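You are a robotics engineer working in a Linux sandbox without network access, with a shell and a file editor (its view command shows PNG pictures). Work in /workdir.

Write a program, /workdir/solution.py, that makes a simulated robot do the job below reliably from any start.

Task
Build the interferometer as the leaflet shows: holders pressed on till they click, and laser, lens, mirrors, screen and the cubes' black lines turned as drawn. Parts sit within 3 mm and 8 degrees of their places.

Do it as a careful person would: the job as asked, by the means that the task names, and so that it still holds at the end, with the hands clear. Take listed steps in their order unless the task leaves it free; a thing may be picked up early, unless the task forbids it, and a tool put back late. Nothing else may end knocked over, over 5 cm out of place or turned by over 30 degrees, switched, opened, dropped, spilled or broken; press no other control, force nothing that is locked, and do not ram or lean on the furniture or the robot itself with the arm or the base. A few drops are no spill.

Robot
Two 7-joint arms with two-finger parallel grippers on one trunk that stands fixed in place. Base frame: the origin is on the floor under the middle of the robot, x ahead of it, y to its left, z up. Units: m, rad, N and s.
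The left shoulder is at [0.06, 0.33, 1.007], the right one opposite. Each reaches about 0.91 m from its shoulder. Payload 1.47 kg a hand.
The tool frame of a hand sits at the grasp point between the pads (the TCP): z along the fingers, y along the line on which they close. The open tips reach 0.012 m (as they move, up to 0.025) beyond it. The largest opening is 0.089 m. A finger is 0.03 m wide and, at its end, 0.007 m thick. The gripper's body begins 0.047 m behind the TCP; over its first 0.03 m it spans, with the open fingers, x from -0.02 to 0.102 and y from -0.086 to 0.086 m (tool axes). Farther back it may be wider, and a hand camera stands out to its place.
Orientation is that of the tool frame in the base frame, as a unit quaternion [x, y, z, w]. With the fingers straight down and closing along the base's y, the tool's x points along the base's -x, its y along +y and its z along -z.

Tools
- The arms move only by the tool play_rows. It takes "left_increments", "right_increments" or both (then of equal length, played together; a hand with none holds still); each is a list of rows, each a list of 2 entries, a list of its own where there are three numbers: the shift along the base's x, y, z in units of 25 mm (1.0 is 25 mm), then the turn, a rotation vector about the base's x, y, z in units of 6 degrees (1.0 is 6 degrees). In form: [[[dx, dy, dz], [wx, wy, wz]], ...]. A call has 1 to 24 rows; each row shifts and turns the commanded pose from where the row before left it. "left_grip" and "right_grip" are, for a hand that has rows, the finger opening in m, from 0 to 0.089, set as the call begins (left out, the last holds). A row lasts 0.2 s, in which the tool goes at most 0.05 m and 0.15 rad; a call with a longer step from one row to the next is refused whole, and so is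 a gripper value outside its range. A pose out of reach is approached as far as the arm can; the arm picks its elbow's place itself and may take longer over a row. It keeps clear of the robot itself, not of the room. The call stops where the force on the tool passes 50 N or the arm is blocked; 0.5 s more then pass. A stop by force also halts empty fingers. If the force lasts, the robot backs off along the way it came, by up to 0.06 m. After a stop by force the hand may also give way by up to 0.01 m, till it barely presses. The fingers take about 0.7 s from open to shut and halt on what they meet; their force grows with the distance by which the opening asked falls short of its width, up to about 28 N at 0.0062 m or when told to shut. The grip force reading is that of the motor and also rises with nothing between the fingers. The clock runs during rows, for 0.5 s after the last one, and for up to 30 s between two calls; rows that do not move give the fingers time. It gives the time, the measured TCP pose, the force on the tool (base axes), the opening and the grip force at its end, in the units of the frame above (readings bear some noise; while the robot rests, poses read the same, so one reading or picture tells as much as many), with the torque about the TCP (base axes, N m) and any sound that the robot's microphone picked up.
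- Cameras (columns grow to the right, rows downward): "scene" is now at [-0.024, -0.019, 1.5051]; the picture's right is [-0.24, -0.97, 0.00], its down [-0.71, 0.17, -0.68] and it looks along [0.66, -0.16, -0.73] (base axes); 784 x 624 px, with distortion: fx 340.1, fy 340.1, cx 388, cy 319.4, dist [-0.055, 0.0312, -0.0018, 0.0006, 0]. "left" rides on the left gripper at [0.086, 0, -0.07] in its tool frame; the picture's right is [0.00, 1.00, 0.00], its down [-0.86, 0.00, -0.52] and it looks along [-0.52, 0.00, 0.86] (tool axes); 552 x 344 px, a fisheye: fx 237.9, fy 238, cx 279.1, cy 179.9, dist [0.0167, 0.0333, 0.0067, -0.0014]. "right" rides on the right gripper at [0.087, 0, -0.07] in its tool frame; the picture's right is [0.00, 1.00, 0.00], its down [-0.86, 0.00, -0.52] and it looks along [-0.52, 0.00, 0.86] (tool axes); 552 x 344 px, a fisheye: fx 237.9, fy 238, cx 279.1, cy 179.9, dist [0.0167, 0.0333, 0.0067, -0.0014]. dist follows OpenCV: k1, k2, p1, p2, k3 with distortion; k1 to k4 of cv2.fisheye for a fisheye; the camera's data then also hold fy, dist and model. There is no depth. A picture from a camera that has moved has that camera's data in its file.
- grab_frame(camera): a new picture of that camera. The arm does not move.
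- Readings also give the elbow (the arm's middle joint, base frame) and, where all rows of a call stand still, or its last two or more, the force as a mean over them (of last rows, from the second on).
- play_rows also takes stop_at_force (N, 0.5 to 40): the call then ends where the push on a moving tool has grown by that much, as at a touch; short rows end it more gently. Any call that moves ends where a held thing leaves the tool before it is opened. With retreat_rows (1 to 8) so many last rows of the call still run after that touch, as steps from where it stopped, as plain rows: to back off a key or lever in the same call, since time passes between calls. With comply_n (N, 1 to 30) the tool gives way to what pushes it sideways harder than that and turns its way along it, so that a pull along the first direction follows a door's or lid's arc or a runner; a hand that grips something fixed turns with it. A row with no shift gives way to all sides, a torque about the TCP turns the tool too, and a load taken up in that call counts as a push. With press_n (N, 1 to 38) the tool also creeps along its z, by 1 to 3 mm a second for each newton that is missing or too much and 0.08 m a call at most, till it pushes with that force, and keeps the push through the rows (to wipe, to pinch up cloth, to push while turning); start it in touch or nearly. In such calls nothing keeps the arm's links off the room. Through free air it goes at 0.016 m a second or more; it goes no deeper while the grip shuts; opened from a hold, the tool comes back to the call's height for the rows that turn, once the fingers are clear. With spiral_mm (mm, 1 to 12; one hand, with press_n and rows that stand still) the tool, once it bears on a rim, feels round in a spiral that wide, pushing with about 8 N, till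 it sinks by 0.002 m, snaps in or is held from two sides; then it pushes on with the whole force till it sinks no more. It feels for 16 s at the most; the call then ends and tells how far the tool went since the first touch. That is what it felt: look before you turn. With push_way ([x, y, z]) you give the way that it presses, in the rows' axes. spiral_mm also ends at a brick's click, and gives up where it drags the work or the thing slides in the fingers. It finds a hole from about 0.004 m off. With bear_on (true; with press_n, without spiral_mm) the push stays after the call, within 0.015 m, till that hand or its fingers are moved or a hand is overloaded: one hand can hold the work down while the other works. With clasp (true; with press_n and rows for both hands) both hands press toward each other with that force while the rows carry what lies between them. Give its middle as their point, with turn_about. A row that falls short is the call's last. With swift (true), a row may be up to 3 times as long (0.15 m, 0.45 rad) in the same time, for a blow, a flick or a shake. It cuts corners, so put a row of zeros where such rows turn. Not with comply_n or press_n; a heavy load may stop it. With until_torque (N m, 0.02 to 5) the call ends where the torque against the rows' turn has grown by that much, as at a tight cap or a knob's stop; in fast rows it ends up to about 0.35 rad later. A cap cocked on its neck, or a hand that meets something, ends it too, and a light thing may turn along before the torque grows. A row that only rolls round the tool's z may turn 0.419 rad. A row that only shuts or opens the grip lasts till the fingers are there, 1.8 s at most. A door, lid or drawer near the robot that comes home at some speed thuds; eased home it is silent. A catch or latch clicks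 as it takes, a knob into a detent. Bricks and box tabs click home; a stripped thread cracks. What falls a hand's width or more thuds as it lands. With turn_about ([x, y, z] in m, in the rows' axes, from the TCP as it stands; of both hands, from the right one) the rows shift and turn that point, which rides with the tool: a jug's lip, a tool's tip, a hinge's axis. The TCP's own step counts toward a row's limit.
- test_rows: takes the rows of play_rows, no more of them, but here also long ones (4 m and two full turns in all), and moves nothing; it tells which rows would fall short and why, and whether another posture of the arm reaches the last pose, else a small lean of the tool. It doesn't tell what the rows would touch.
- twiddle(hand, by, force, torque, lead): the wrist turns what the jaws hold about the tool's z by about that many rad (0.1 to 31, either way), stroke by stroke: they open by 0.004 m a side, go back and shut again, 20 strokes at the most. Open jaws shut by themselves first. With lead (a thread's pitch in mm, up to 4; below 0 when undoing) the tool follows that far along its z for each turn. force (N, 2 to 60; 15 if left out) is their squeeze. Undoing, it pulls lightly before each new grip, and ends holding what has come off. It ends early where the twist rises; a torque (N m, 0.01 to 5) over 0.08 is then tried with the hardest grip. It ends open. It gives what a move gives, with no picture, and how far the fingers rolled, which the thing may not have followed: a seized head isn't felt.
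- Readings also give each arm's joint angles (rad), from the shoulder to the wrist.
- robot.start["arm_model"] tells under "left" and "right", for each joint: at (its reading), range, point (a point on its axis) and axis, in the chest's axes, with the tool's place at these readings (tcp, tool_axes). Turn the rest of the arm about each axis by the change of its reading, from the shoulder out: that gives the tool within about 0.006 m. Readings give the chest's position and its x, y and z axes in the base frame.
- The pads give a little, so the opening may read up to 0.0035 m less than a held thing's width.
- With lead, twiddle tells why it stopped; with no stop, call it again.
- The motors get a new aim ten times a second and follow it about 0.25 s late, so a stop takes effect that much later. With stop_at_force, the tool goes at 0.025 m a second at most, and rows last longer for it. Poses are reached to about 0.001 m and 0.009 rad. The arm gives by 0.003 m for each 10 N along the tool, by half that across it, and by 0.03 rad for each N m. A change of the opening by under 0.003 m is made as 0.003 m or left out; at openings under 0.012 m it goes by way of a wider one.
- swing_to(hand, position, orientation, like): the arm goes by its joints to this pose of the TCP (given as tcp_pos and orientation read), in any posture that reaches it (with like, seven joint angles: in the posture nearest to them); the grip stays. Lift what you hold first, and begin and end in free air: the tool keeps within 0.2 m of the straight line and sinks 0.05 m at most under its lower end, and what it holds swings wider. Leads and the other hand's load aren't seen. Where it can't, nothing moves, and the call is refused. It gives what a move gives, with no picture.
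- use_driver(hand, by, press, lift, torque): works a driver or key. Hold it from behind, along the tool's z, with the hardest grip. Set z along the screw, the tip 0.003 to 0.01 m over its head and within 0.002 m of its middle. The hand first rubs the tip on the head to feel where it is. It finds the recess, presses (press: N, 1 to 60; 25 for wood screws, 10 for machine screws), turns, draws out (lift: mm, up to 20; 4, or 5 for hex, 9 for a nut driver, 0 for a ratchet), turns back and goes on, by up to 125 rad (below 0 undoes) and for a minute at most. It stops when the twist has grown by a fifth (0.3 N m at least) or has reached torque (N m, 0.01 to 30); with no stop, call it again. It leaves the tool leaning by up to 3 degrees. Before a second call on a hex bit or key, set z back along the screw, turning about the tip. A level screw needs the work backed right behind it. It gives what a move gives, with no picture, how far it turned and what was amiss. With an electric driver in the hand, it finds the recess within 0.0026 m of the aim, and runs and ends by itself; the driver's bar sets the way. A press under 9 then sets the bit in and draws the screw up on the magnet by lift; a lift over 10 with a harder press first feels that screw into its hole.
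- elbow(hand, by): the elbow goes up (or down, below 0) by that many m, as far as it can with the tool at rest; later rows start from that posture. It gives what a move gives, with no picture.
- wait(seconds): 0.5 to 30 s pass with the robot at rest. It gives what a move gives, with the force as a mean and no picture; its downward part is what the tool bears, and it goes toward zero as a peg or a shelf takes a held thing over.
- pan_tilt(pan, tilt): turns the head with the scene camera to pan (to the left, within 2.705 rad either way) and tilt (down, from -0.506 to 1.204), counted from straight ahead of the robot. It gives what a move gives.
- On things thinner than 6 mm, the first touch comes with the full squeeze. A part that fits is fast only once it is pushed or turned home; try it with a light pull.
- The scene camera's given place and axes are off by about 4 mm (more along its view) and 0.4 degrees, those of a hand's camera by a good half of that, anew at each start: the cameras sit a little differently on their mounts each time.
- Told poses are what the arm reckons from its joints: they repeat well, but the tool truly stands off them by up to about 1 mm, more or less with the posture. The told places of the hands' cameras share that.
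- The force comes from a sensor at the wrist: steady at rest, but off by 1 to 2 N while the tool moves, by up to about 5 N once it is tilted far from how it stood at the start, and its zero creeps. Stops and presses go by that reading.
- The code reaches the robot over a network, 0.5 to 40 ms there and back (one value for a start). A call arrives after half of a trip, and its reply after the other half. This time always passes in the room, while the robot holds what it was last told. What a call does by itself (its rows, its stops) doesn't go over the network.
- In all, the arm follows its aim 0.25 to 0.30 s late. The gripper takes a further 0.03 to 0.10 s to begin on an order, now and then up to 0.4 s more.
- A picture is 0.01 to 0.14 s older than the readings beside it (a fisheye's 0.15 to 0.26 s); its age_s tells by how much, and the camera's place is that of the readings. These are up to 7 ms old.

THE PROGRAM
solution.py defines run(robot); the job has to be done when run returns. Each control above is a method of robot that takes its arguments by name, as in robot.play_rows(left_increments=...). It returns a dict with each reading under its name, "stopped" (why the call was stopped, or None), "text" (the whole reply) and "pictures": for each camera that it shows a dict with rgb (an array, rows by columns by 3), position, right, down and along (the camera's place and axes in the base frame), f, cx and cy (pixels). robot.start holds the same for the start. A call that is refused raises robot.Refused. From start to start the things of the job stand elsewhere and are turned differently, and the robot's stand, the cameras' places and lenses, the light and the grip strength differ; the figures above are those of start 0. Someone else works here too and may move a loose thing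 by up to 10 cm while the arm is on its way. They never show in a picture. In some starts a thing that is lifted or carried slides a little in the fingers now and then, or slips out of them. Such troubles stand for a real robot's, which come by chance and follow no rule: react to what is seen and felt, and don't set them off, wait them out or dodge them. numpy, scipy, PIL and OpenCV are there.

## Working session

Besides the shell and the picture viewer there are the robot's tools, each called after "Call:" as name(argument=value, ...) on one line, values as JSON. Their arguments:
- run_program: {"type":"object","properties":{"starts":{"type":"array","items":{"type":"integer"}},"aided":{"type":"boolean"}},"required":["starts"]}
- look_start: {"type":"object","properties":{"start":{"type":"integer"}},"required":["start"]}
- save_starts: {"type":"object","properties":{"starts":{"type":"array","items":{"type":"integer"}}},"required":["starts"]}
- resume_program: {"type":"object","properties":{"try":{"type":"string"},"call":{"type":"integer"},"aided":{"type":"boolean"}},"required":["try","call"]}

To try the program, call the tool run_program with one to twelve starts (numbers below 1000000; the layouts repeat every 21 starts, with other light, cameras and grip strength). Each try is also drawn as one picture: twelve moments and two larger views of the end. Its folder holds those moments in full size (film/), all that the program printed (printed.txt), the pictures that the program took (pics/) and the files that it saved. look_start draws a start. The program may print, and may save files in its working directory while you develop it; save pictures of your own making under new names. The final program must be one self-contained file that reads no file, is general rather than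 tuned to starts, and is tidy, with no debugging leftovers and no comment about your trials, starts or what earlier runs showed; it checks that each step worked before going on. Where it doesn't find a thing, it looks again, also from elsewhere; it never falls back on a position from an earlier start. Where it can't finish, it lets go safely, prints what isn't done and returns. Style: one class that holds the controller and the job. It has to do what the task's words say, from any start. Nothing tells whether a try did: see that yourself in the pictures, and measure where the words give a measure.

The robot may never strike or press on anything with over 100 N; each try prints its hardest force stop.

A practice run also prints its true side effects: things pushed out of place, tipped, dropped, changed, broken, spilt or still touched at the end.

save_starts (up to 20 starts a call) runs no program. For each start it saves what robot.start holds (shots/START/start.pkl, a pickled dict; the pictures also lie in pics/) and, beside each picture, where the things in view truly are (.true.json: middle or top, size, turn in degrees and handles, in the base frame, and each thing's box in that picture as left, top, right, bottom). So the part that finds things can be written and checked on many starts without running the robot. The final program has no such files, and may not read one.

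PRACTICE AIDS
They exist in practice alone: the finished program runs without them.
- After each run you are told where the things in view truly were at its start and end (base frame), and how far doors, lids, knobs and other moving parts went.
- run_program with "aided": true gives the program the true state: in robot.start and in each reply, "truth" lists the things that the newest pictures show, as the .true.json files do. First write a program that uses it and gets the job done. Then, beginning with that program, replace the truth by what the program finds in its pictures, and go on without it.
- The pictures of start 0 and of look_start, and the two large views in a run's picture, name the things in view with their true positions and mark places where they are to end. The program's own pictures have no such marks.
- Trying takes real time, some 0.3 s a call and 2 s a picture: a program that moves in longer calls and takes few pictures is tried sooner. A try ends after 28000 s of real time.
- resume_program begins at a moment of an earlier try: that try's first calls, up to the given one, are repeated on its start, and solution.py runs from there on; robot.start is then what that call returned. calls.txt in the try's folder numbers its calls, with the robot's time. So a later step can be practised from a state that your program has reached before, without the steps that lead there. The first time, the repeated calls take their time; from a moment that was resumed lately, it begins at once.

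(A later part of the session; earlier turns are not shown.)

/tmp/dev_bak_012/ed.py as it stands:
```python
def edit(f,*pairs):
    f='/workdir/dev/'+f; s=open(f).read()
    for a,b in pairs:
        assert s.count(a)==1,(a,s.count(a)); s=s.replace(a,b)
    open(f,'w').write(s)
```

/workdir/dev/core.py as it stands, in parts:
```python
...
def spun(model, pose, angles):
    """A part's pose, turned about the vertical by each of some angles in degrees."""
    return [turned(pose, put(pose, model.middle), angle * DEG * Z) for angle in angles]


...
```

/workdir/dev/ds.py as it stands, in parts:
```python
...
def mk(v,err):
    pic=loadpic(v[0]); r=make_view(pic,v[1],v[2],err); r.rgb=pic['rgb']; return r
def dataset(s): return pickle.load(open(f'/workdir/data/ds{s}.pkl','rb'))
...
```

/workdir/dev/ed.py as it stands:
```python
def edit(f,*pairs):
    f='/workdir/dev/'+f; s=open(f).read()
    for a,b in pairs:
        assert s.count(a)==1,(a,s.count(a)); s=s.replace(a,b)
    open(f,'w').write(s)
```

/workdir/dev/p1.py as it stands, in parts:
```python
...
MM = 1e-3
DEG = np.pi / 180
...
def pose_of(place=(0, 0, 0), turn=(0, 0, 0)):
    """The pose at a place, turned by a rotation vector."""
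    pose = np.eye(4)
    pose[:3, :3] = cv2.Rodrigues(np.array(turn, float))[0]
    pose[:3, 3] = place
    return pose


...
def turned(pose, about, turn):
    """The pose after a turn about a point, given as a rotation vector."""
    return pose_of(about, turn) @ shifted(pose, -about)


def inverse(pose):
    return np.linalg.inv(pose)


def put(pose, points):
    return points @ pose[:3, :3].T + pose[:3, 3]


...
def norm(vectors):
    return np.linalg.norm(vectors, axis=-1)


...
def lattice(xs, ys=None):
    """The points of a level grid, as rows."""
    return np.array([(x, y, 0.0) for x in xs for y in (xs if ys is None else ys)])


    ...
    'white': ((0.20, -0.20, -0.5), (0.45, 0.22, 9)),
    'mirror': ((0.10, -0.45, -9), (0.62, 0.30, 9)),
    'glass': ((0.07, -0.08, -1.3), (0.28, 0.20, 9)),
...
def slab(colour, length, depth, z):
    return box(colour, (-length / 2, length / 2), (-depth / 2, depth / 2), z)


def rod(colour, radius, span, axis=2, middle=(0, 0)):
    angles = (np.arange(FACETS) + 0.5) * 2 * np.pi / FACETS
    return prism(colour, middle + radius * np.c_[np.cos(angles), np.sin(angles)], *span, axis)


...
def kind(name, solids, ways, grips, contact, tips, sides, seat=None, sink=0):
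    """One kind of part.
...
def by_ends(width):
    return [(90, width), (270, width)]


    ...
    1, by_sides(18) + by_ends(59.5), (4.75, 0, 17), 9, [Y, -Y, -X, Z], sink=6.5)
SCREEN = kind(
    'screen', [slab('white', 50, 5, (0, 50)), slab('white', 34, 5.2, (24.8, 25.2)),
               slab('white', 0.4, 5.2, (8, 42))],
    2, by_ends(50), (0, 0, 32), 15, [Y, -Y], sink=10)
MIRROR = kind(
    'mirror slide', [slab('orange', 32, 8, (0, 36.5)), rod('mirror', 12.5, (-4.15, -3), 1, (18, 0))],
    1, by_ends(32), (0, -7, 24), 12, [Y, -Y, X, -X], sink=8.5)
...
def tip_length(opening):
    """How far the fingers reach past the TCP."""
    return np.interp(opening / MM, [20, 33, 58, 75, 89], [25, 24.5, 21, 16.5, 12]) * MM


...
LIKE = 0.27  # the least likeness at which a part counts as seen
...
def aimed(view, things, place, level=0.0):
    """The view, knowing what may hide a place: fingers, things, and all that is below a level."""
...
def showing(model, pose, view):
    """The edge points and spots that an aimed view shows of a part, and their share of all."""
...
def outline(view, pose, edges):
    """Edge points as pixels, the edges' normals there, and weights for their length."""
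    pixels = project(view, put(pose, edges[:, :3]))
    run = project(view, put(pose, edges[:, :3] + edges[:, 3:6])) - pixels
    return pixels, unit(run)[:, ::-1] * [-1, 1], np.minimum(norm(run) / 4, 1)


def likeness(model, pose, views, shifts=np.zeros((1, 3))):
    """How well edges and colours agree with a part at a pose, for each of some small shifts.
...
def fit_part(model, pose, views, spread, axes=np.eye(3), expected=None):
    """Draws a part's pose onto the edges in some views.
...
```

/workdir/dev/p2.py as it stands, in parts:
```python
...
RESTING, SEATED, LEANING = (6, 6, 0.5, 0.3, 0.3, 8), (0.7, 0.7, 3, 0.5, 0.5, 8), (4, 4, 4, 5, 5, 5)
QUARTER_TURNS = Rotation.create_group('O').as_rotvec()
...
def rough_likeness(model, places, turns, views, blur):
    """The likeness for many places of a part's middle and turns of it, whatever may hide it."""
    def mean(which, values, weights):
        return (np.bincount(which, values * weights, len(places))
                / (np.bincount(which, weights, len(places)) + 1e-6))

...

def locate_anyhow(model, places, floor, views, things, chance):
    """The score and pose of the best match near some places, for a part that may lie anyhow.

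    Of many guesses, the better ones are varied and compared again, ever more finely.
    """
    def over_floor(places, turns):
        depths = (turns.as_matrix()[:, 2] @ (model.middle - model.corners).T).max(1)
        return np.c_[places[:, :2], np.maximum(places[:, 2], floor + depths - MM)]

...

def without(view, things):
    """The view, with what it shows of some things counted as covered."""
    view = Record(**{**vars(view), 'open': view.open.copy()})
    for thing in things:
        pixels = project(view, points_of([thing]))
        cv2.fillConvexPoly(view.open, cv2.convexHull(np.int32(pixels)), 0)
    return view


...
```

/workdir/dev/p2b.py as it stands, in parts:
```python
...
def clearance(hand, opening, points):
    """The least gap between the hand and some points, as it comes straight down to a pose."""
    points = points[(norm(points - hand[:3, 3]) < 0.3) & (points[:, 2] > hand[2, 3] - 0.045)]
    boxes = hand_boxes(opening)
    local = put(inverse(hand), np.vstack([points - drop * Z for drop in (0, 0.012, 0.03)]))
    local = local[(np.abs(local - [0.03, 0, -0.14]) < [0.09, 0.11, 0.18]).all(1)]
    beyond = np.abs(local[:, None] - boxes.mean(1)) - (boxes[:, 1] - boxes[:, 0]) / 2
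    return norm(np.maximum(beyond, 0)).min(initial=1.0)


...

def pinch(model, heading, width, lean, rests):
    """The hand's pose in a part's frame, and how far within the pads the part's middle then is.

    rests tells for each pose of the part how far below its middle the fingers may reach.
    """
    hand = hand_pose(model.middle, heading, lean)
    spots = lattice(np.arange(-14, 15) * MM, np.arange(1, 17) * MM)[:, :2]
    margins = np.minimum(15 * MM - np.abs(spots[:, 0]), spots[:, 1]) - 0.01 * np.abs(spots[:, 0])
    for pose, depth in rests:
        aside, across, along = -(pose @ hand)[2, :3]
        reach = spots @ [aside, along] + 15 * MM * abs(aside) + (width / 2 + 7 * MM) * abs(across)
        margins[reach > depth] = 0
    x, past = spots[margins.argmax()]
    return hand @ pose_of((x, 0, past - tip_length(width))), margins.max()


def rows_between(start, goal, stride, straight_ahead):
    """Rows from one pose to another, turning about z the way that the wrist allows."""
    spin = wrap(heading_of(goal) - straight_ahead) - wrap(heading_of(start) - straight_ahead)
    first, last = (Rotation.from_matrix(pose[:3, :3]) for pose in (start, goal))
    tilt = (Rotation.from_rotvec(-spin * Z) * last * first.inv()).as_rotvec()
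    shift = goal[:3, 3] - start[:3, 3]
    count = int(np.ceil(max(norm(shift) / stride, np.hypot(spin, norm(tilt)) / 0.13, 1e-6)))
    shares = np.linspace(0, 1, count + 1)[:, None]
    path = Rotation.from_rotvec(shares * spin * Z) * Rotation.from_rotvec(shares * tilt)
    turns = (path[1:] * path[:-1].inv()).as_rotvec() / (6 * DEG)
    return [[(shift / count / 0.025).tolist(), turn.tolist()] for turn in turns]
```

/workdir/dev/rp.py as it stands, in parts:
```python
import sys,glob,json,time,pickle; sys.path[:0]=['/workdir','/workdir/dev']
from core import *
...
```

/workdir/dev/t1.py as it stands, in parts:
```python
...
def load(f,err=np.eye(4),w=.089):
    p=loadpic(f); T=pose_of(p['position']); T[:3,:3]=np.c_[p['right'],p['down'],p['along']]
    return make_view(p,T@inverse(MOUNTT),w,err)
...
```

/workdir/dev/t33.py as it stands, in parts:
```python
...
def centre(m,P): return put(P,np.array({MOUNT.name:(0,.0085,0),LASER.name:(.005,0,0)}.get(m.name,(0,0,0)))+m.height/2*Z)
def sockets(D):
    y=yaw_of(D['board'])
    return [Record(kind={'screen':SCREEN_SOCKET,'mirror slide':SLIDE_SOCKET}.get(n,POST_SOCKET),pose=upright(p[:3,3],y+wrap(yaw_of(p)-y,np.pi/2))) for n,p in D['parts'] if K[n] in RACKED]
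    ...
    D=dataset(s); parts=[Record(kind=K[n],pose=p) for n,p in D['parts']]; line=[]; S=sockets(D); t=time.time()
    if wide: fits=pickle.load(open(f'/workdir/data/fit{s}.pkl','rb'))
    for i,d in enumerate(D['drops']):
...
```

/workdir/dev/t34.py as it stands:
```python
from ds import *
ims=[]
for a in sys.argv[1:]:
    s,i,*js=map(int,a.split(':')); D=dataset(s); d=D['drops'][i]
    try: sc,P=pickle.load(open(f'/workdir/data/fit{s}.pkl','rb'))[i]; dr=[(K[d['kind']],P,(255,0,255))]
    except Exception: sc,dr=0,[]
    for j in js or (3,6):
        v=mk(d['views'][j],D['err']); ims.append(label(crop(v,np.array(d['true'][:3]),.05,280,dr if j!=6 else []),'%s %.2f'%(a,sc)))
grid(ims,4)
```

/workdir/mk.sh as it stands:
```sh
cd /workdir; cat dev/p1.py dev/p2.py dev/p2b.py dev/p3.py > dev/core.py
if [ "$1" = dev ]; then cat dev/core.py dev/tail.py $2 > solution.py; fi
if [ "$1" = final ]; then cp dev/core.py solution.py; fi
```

View /workdir/v/a.png

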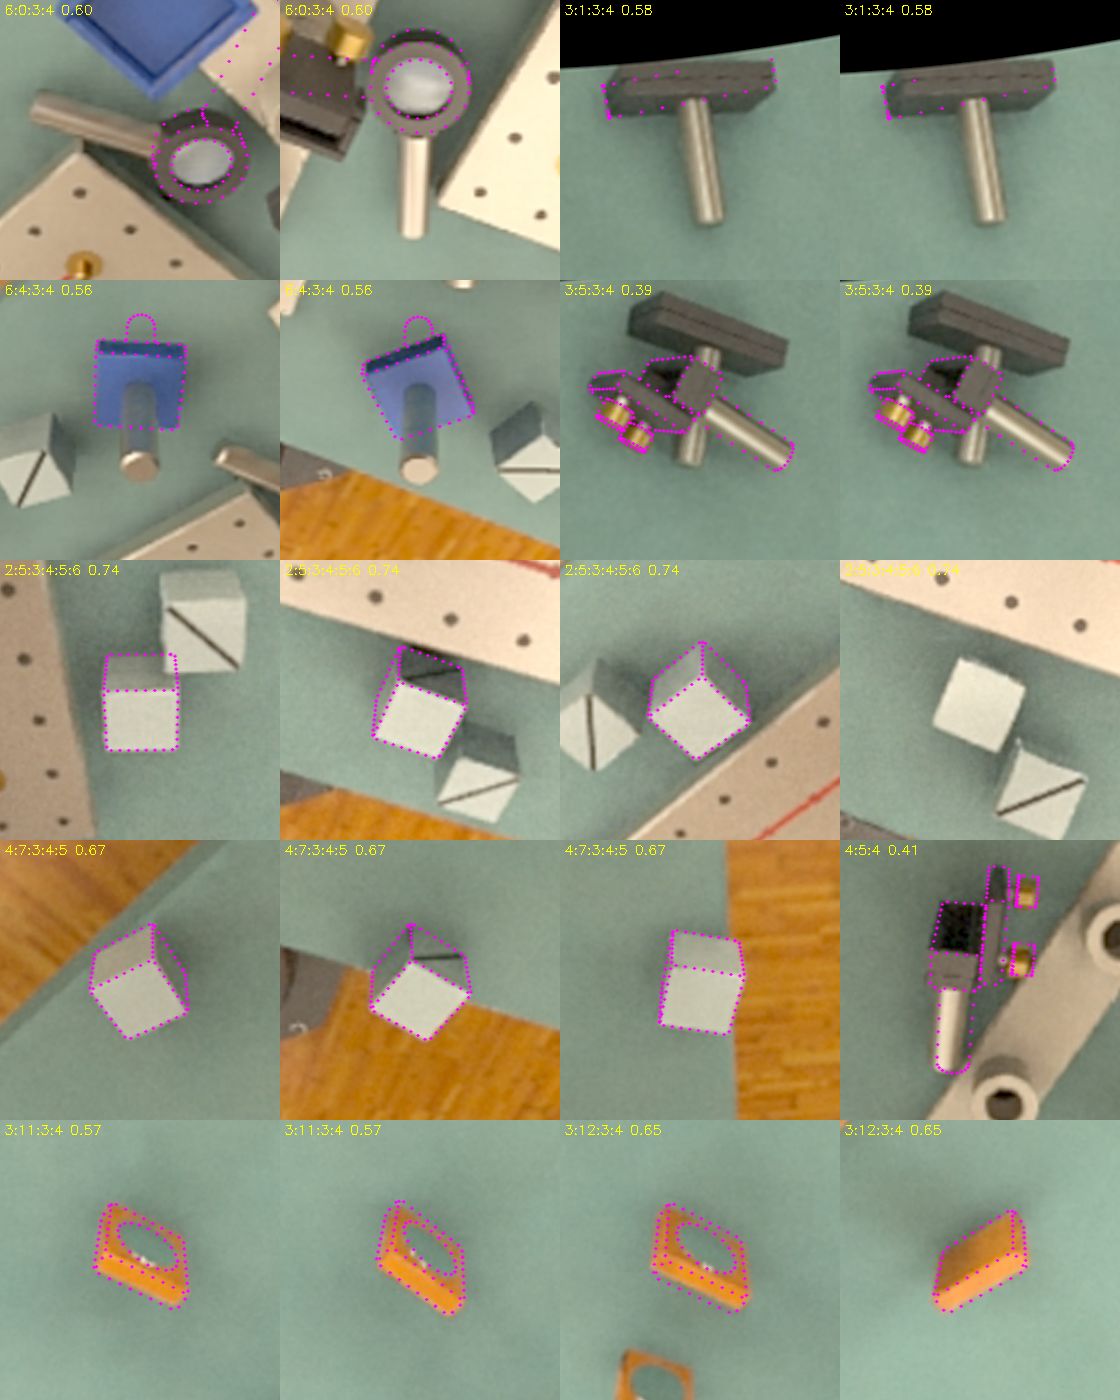

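```bash
cd /workdir/dev && python3 - <<'E'
from ed import edit
edit('p1.py',("""    'mirror': ((0.10, -0.45, -9), (0.62, 0.30, 9)),""","""    'mirror': ((-9, -0.45, -9), (0.62, 9, 9)),"""),
("""SCREEN = kind(
    'screen', [slab('white', 50, 5, (0, 50)), slab('white', 34, 5.2, (24.8, 25.2)),
               slab('white', 0.4, 5.2, (8, 42))],
    2, by_ends(50), (0, 0, 32), 15, [Y, -Y], sink=10)""","""SCREEN = kind(
    'screen', [slab('white', 50, 5, (0, 50))], 2, by_ends(50), (0, 0, 32), 15, [Y, -Y], sink=10)"""),
("""    'mirror slide', [slab('orange', 32, 8, (0, 36.5)), rod('mirror', 12.5, (-4.15, -3), 1, (18, 0))],""",
"""    'mirror slide', [slab('orange', 32, 8, (0, 36)), rod('mirror', 12.5, (-4.15, -3), 1, (18, 0))],"""))
s=open('p2.py').read()
a=s.index('def locate_anyhow'); b=s.index('def without')
s=s[:a]+'''def guess_poses(model, places, floor, views, chance):
    """Likely poses of a part that may lie anyhow over a floor, with its middle near some places.

    Of many guesses, the better ones are varied and compared again, ever more finely.
    """
    def over_floor(places, turns):
        depths = (turns.as_matrix()[:, 2] @ (model.middle - model.corners).T).max(1)
        return np.c_[places[:, :2], np.maximum(places[:, 2], floor + depths - MM)]

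    count = 6000
    rests = Rotation.from_matrix(chance.choice(model.rests, count)[:, :3, :3])
    leans = chance.normal(size=(count, 3)) * chance.choice([0, 10, 30], (count, 1)) * DEG
    spins = chance.uniform(0, 2 * np.pi, (count, 1)) * Z
    turns = Rotation.from_rotvec(spins) * Rotation.from_rotvec(leans) * rests
    places = over_floor(chance.choice(places, count), turns)
    scores = rough_likeness(model, places, turns, views, 4)
    for count, blur in ((240, 3.5), (120, 3), (80, 2.5), (60, 2), (40, 1.5), (30, 1), (20, 0.7)):
        best = np.repeat(np.argsort(-scores)[:count], 24)
        change = chance.normal(size=(len(best), 6)) * blur
        change[::24] = 0
        turns = Rotation.from_rotvec(change[:, 3:] * 2.5 * DEG) * turns[best]
        places = over_floor(places[best] + change[:, :3] * MM, turns)
        scores = rough_likeness(model, places, turns, views, blur)
        best = scores.reshape(count, 24).argmax(1) + 24 * np.arange(count)
        places, turns, scores = places[best], turns[best], scores[best]
    return [pose_of(*guess) @ pose_of(-model.middle) for guess in zip(places, turns.as_rotvec())]


def locate_anyhow(model, places, floor, views, things, chance):
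    """The score and pose of the best match near some places, for a part that may lie anyhow."""
    def flips(pose):
        return [pose @ turned(np.eye(4), model.middle, turn) for turn in QUARTER_TURNS]

    def merit(pose):
        length = sum(outline(view, pose, showing(model, pose, view)[0])[2].sum() for view in sights)
        return likeness(model, pose, sights)[0] * length ** 0.3 * (1 + 0.003 * pose[2, 2])

    def best(poses, fitted):
        poses = [pose for pose in poses if put(pose, model.corners)[:, 2].min() > floor - 6 * MM]
        return max((fit_part(model, pose, sights, LEANING) if fitted else pose for pose in poses),
                   key=merit, default=guesses[0])

    guesses = guess_poses(model, places, floor, views, chance)
    sights = [aimed(view, things, places.mean(0)) for view in views]
    pose = best(guesses, True)
    if likeness(model, pose, sights)[0] > LIKE:
        pose = best(flips(best(flips(pose), True)), False)
    return likeness(model, pose, sights)[0], pose


def best_of(matches):
    return max(matches, key=lambda match: match[0], default=(0, None))


'''+s[b:]
open('p2.py','w').write(s)
E
cd ..; sh mk.sh; cd dev; export OMP_NUM_THREADS=1 OPENBLAS_NUM_THREADS=1; time (python3 t33.py c 1 2 3 4 & python3 t33.py c 6 7 8 10; wait)
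```

```text
1 35s 0lest .56 e1 t87/91|1lale .21 e48 t109/82|2scip .65 e2 t81/85|3cule .68 e3 t79/77|4cule .69|5 NONE|6kint .53|9laer .62|10scen .88|11mide .79|12mide .81
6 38s 0lest .59 e1 t88/91|1lale .56 e3 t82/82|2scip .66|3cule .69|4cule .53|5kint .53|6kint .61|9laer .65|10scen .76 e2 t86/94|11mide .77|12mide .80
2 35s 0lest .47 e3 t79/86|1lale .56|2scip .57 e1 t87/90|3cule .62|4kint .44|5bebe .71|6laer .61|7scen .80|8mide .81|9mide .77
7 36s 0lest .63 e5 t34/44|1lale .59|2scip .61|3cule .59|5kint .64|8laer .68|9scen .89|10mide .79|11mide .78 e1 t74/103
3 49s 0lest .56 e35 t85/91|1lale .56 e44 t119/82|2scip .63|3cule .62|4cule .56|5kint .39 e8 t90/90|6kint .59 e3 t91/92|9laer .69|10scen .79|11mide .71|12mide .75
8 50s 0lest .53 e2 t81/85|1lale .58|2scip .60|3cule .69|4cule .67|5kint .54|6kint .61|9laer .65|10scen .84|11mide .68 e3 t4/90|12mide .70
4 51s 0lest .47 e4 t84/91|1lale .59 e5 t82/82|2scip .65|3cule .56|4cule .68|5kint .41|6kint .56|7bebe .64|8laer .57|9scen .82|10mide .75 e2 t70/108|11mide .77
10 57s 0lest .66 e2 t93/96|1lale .69|2scip .66|3cule .62|4cule .65|5kint .56|6kint .58|7bebe .68 e1 t178/90|8bebe .71|9laer .65|10scen .84|11mide .74|12mide .77
real	3m2.297s
user	5m45.170s
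sys	0m2.471s
```

```bash
cd /workdir/dev && python3 t34.py 1:1:3:4 1:5:3:6 3:0:3:4:5:6 10:7:3:4:5 4:1:4 8:11:3:4 4:0:4:5
```

```text
(no output)
```

View /workdir/v/a.png

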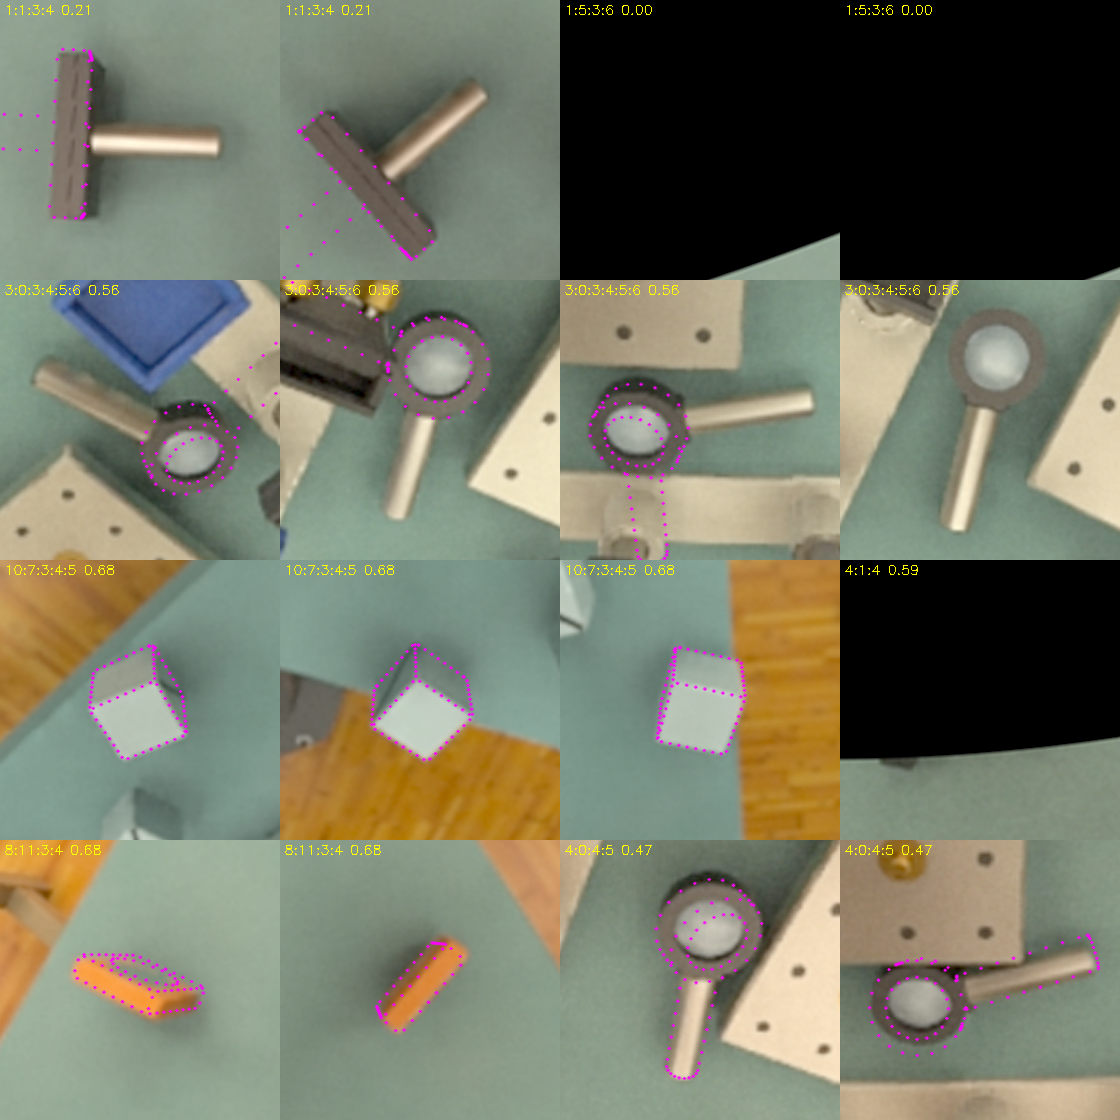

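```bash
cd /workdir/dev && python3 - <<'E'
from ed import edit
edit('p2.py',('''    pose = best(guesses, True)
    if likeness(model, pose, sights)[0] > LIKE:
        pose = best(flips(best(flips(pose), True)), False)
''','''    pose = best(guesses, True)
    if likeness(model, pose, sights)[0] > 0.7 * LIKE:
        guesses = guess_poses(model, [put(pose, model.middle)], floor, views, chance)
        pose = best(flips(best(guesses + flips(pose), True)), False)
'''))
E
cd ..; sh mk.sh; cd dev; export OMP_NUM_THREADS=1 OPENBLAS_NUM_THREADS=1; time (python3 t33.py c 1 2 3 4 & python3 t33.py c 6 7 8 10; wait) | tr '|' '\n' | grep -E ' e|NONE' | tr '\n' '|'; cp core.py /tmp/core_w.py; mkdir -p /tmp/w; cp core.py rp.py ds.py t33.py /tmp/w/; cd /tmp/w; sed -i "s#'/workdir/dev'#'/tmp/w'#" rp.py; (nohup python3 t33.py w 2 4 6 10 > /workdir/v/wide.txt 2>&1 &)
```

```text
2scip .65 e2 t82/85|3cule .68 e3 t79/77|5 NONE|6 65s 0lest .59 e1 t88/91|10scen .76 e2 t86/94|12mide .82 e1 t86/90|2 54s 0lest .47 e3 t79/86|10mide .80 e1 t87/90|11mide .78 e1 t73/103|3 76s 0lest .56 e35 t85/91|1lale .64 e43 t116/82|5kint .39 e8 t90/90|6kint .60 e3 t92/92|11mide .71 e3 t1/0|4 74s 0lest .54 e3 t86/91|1lale .59 e6 t82/82|10mide .75 e2 t70/108|10 79s 0lest .66 e2 t93/96|7bebe .68 e1 t178/90|
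real	4m34.951s
user	8m46.779s
sys	0m3.654s
```

```bash
cd /workdir/dev && cat > t36.py <<'E'
from t33 import *
s,i=3,0
D=dataset(s); d=D['drops'][i]; m=K[d['kind']]; parts=[Record(kind=K[n],pose=p) for n,p in D['parts'] if n!=m.name]+sockets(D)
V=[mk(v,D['err']) for v in d['views'][3:]]; sc,P=pickle.load(open(f'/workdir/data/fit{s}.pkl','rb'))[i]; mid=put(P,m.middle)
S=[aimed(v,parts,mid) for v in V]
G=guess_poses(m,[mid],D['level'],V,np.random.default_rng(0))
print([round(norm(centre(m,g)-d['true'][:3])/MM) for g in G])
T=min(spun(m,P,range(0,360,2)),key=lambda g:norm(centre(m,g)-d['true'][:3])); T=fit_part(m,T,S,LEANING)
for Q in (P,T):
    print(likeness(m,Q,S),[likeness(m,Q,[v])[0].round(2) for v in S],sum(outline(v,Q,showing(m,Q,v)[0])[2].sum() for v in S),[rough_likeness(m,put(Q,m.middle)[None],Rotation.from_matrix(Q[None,:3,:3]),V,b).round(2) for b in (4,2,.7)])
E
python3 t36.py
```

```text
[3, 5, 5, 6, 5, 5, 5, 4, 4, 6, 5, 32, 4, 4, 3, 5, 36, 6, 5, 5]
[0.55712936] [np.float64(0.49), np.float64(0.71), np.float64(0.44), np.float64(0.6)] 226.28248421109686 [array([1.14]), array([1.31]), array([1.49])]
[0.56626343] [np.float64(0.52), np.float64(0.58), np.float64(0.51), np.float64(0.65)] 264.8107296206296 [array([1.28]), array([1.44]), array([1.57])]
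```

```bash
cd /workdir/dev && python3 - <<'E'
from ed import edit
s=open('p2.py').read()
a=s.index('    def best(poses, fitted):'); b=s.index('def best_of')
s=s[:a]+'''    def is_possible(pose):
        return put(pose, model.corners)[:, 2].min() > floor - 6 * MM

    sights, guesses = [aimed(view, things, places.mean(0)) for view in views], []
    for _ in range(3):
        guesses += guess_poses(model, places, floor, views, chance)
        pose = max((fit_part(model, guess, sights, LEANING) for guess in guesses), key=merit)
        places, guesses = [put(pose, model.middle)], list(filter(is_possible, flips(pose)))
        if likeness(model, pose, sights)[0] < 0.7 * LIKE:
            break
    pose = max(guesses, key=merit, default=pose)
    return likeness(model, pose, sights)[0], pose


'''+s[b:]
open('p2.py','w').write(s)

s=open('p2b.py').read()
a=s.index('def pinch('); b=s.index('def rows_between')
s=s[:a]+'''def pinch(model, hand, width, rests):
    """Shifts a hand at a part's handle so that the pads cover that well, and nothing wider.

    rests tells for each pose of the part how far below the handle the fingers may reach.
    Gives the hand's pose in the part's frame, and how far within the pads the handle then is.
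    """
    spots = lattice(np.arange(-14, 15) * MM, np.arange(1, 17) * MM)[:, :2]
    margins = np.minimum(15 * MM - np.abs(spots[:, 0]), spots[:, 1]) - 0.01 * np.abs(spots[:, 0])
    for pose, depth in rests:
        aside, across, along = -(pose @ hand)[2, :3]
        reach = spots @ [aside, along] + 15 * MM * abs(aside) + (width / 2 + 7 * MM) * abs(across)
        margins[reach > depth] = 0
    points = put(inverse(hand), model.edges[::2, :3])
    wider = points[np.abs(points[:, 1]) > width / 2 + MM, :, None]
    margins[((np.abs(wider[:, 0] - spots[:, 0]) < 17.5 * MM)
             & (wider[:, 2] < spots[:, 1] + 2.5 * MM)).any(0)] = 0
    x, past = spots[margins.argmax()]
    return hand @ pose_of((x, 0, past - tip_length(width))), margins.max()


'''+s[b:]
s=s.replace("for drop in (0, 0.012, 0.03)]","for drop in (0, 0.012, 0.03, 0.055)]")
open('p2b.py','w').write(s)
E
cat ../v/wide.txt
```

```text
(no output)
```

```bash
sleep 240; cat /workdir/v/wide.txt
```

```text
2 170s 0lest n6 .47* .54 .46 .46 .55 .37|1lale n9 .62* .62* .35 .41 .31 .38|2scip n2 .59* .19|3cule n4 .47 .63* .10 .13|4kint n13 .44* .26 .27 .18 .46 .35|5bebe n12 .71* .17 .26 .15 .20 .15|6laer n4 .61* .09 .04 .17|7scen n17 .66 .80* .67 .30 .80* .39|8mide n24 .51 .48 .45 .46 .47 .50|9mide n16 .41 .36 .37 .41 .35 .77*
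4 144s 0lest n9 .54* .02 .30 .48 .05 .18|1lale n1 .59*|2scip n2 .65* .11|3cule n1 .57*|4cule n2 .68* .13|5kint n12 .41* .14 .26 .41* .25 .19|6kint n13 .56* .21 .14 .08 .10 .16|7bebe n8 .64* .08 .04 .07 .18 .06|8laer n2 .57* .12|9scen n10 .67 .82* .62 .63 .43 .16|10mide n16 .51 .30 .44 .75* .28 .54|11mide n12 .48 .47 .53 .46 .77* .36
```

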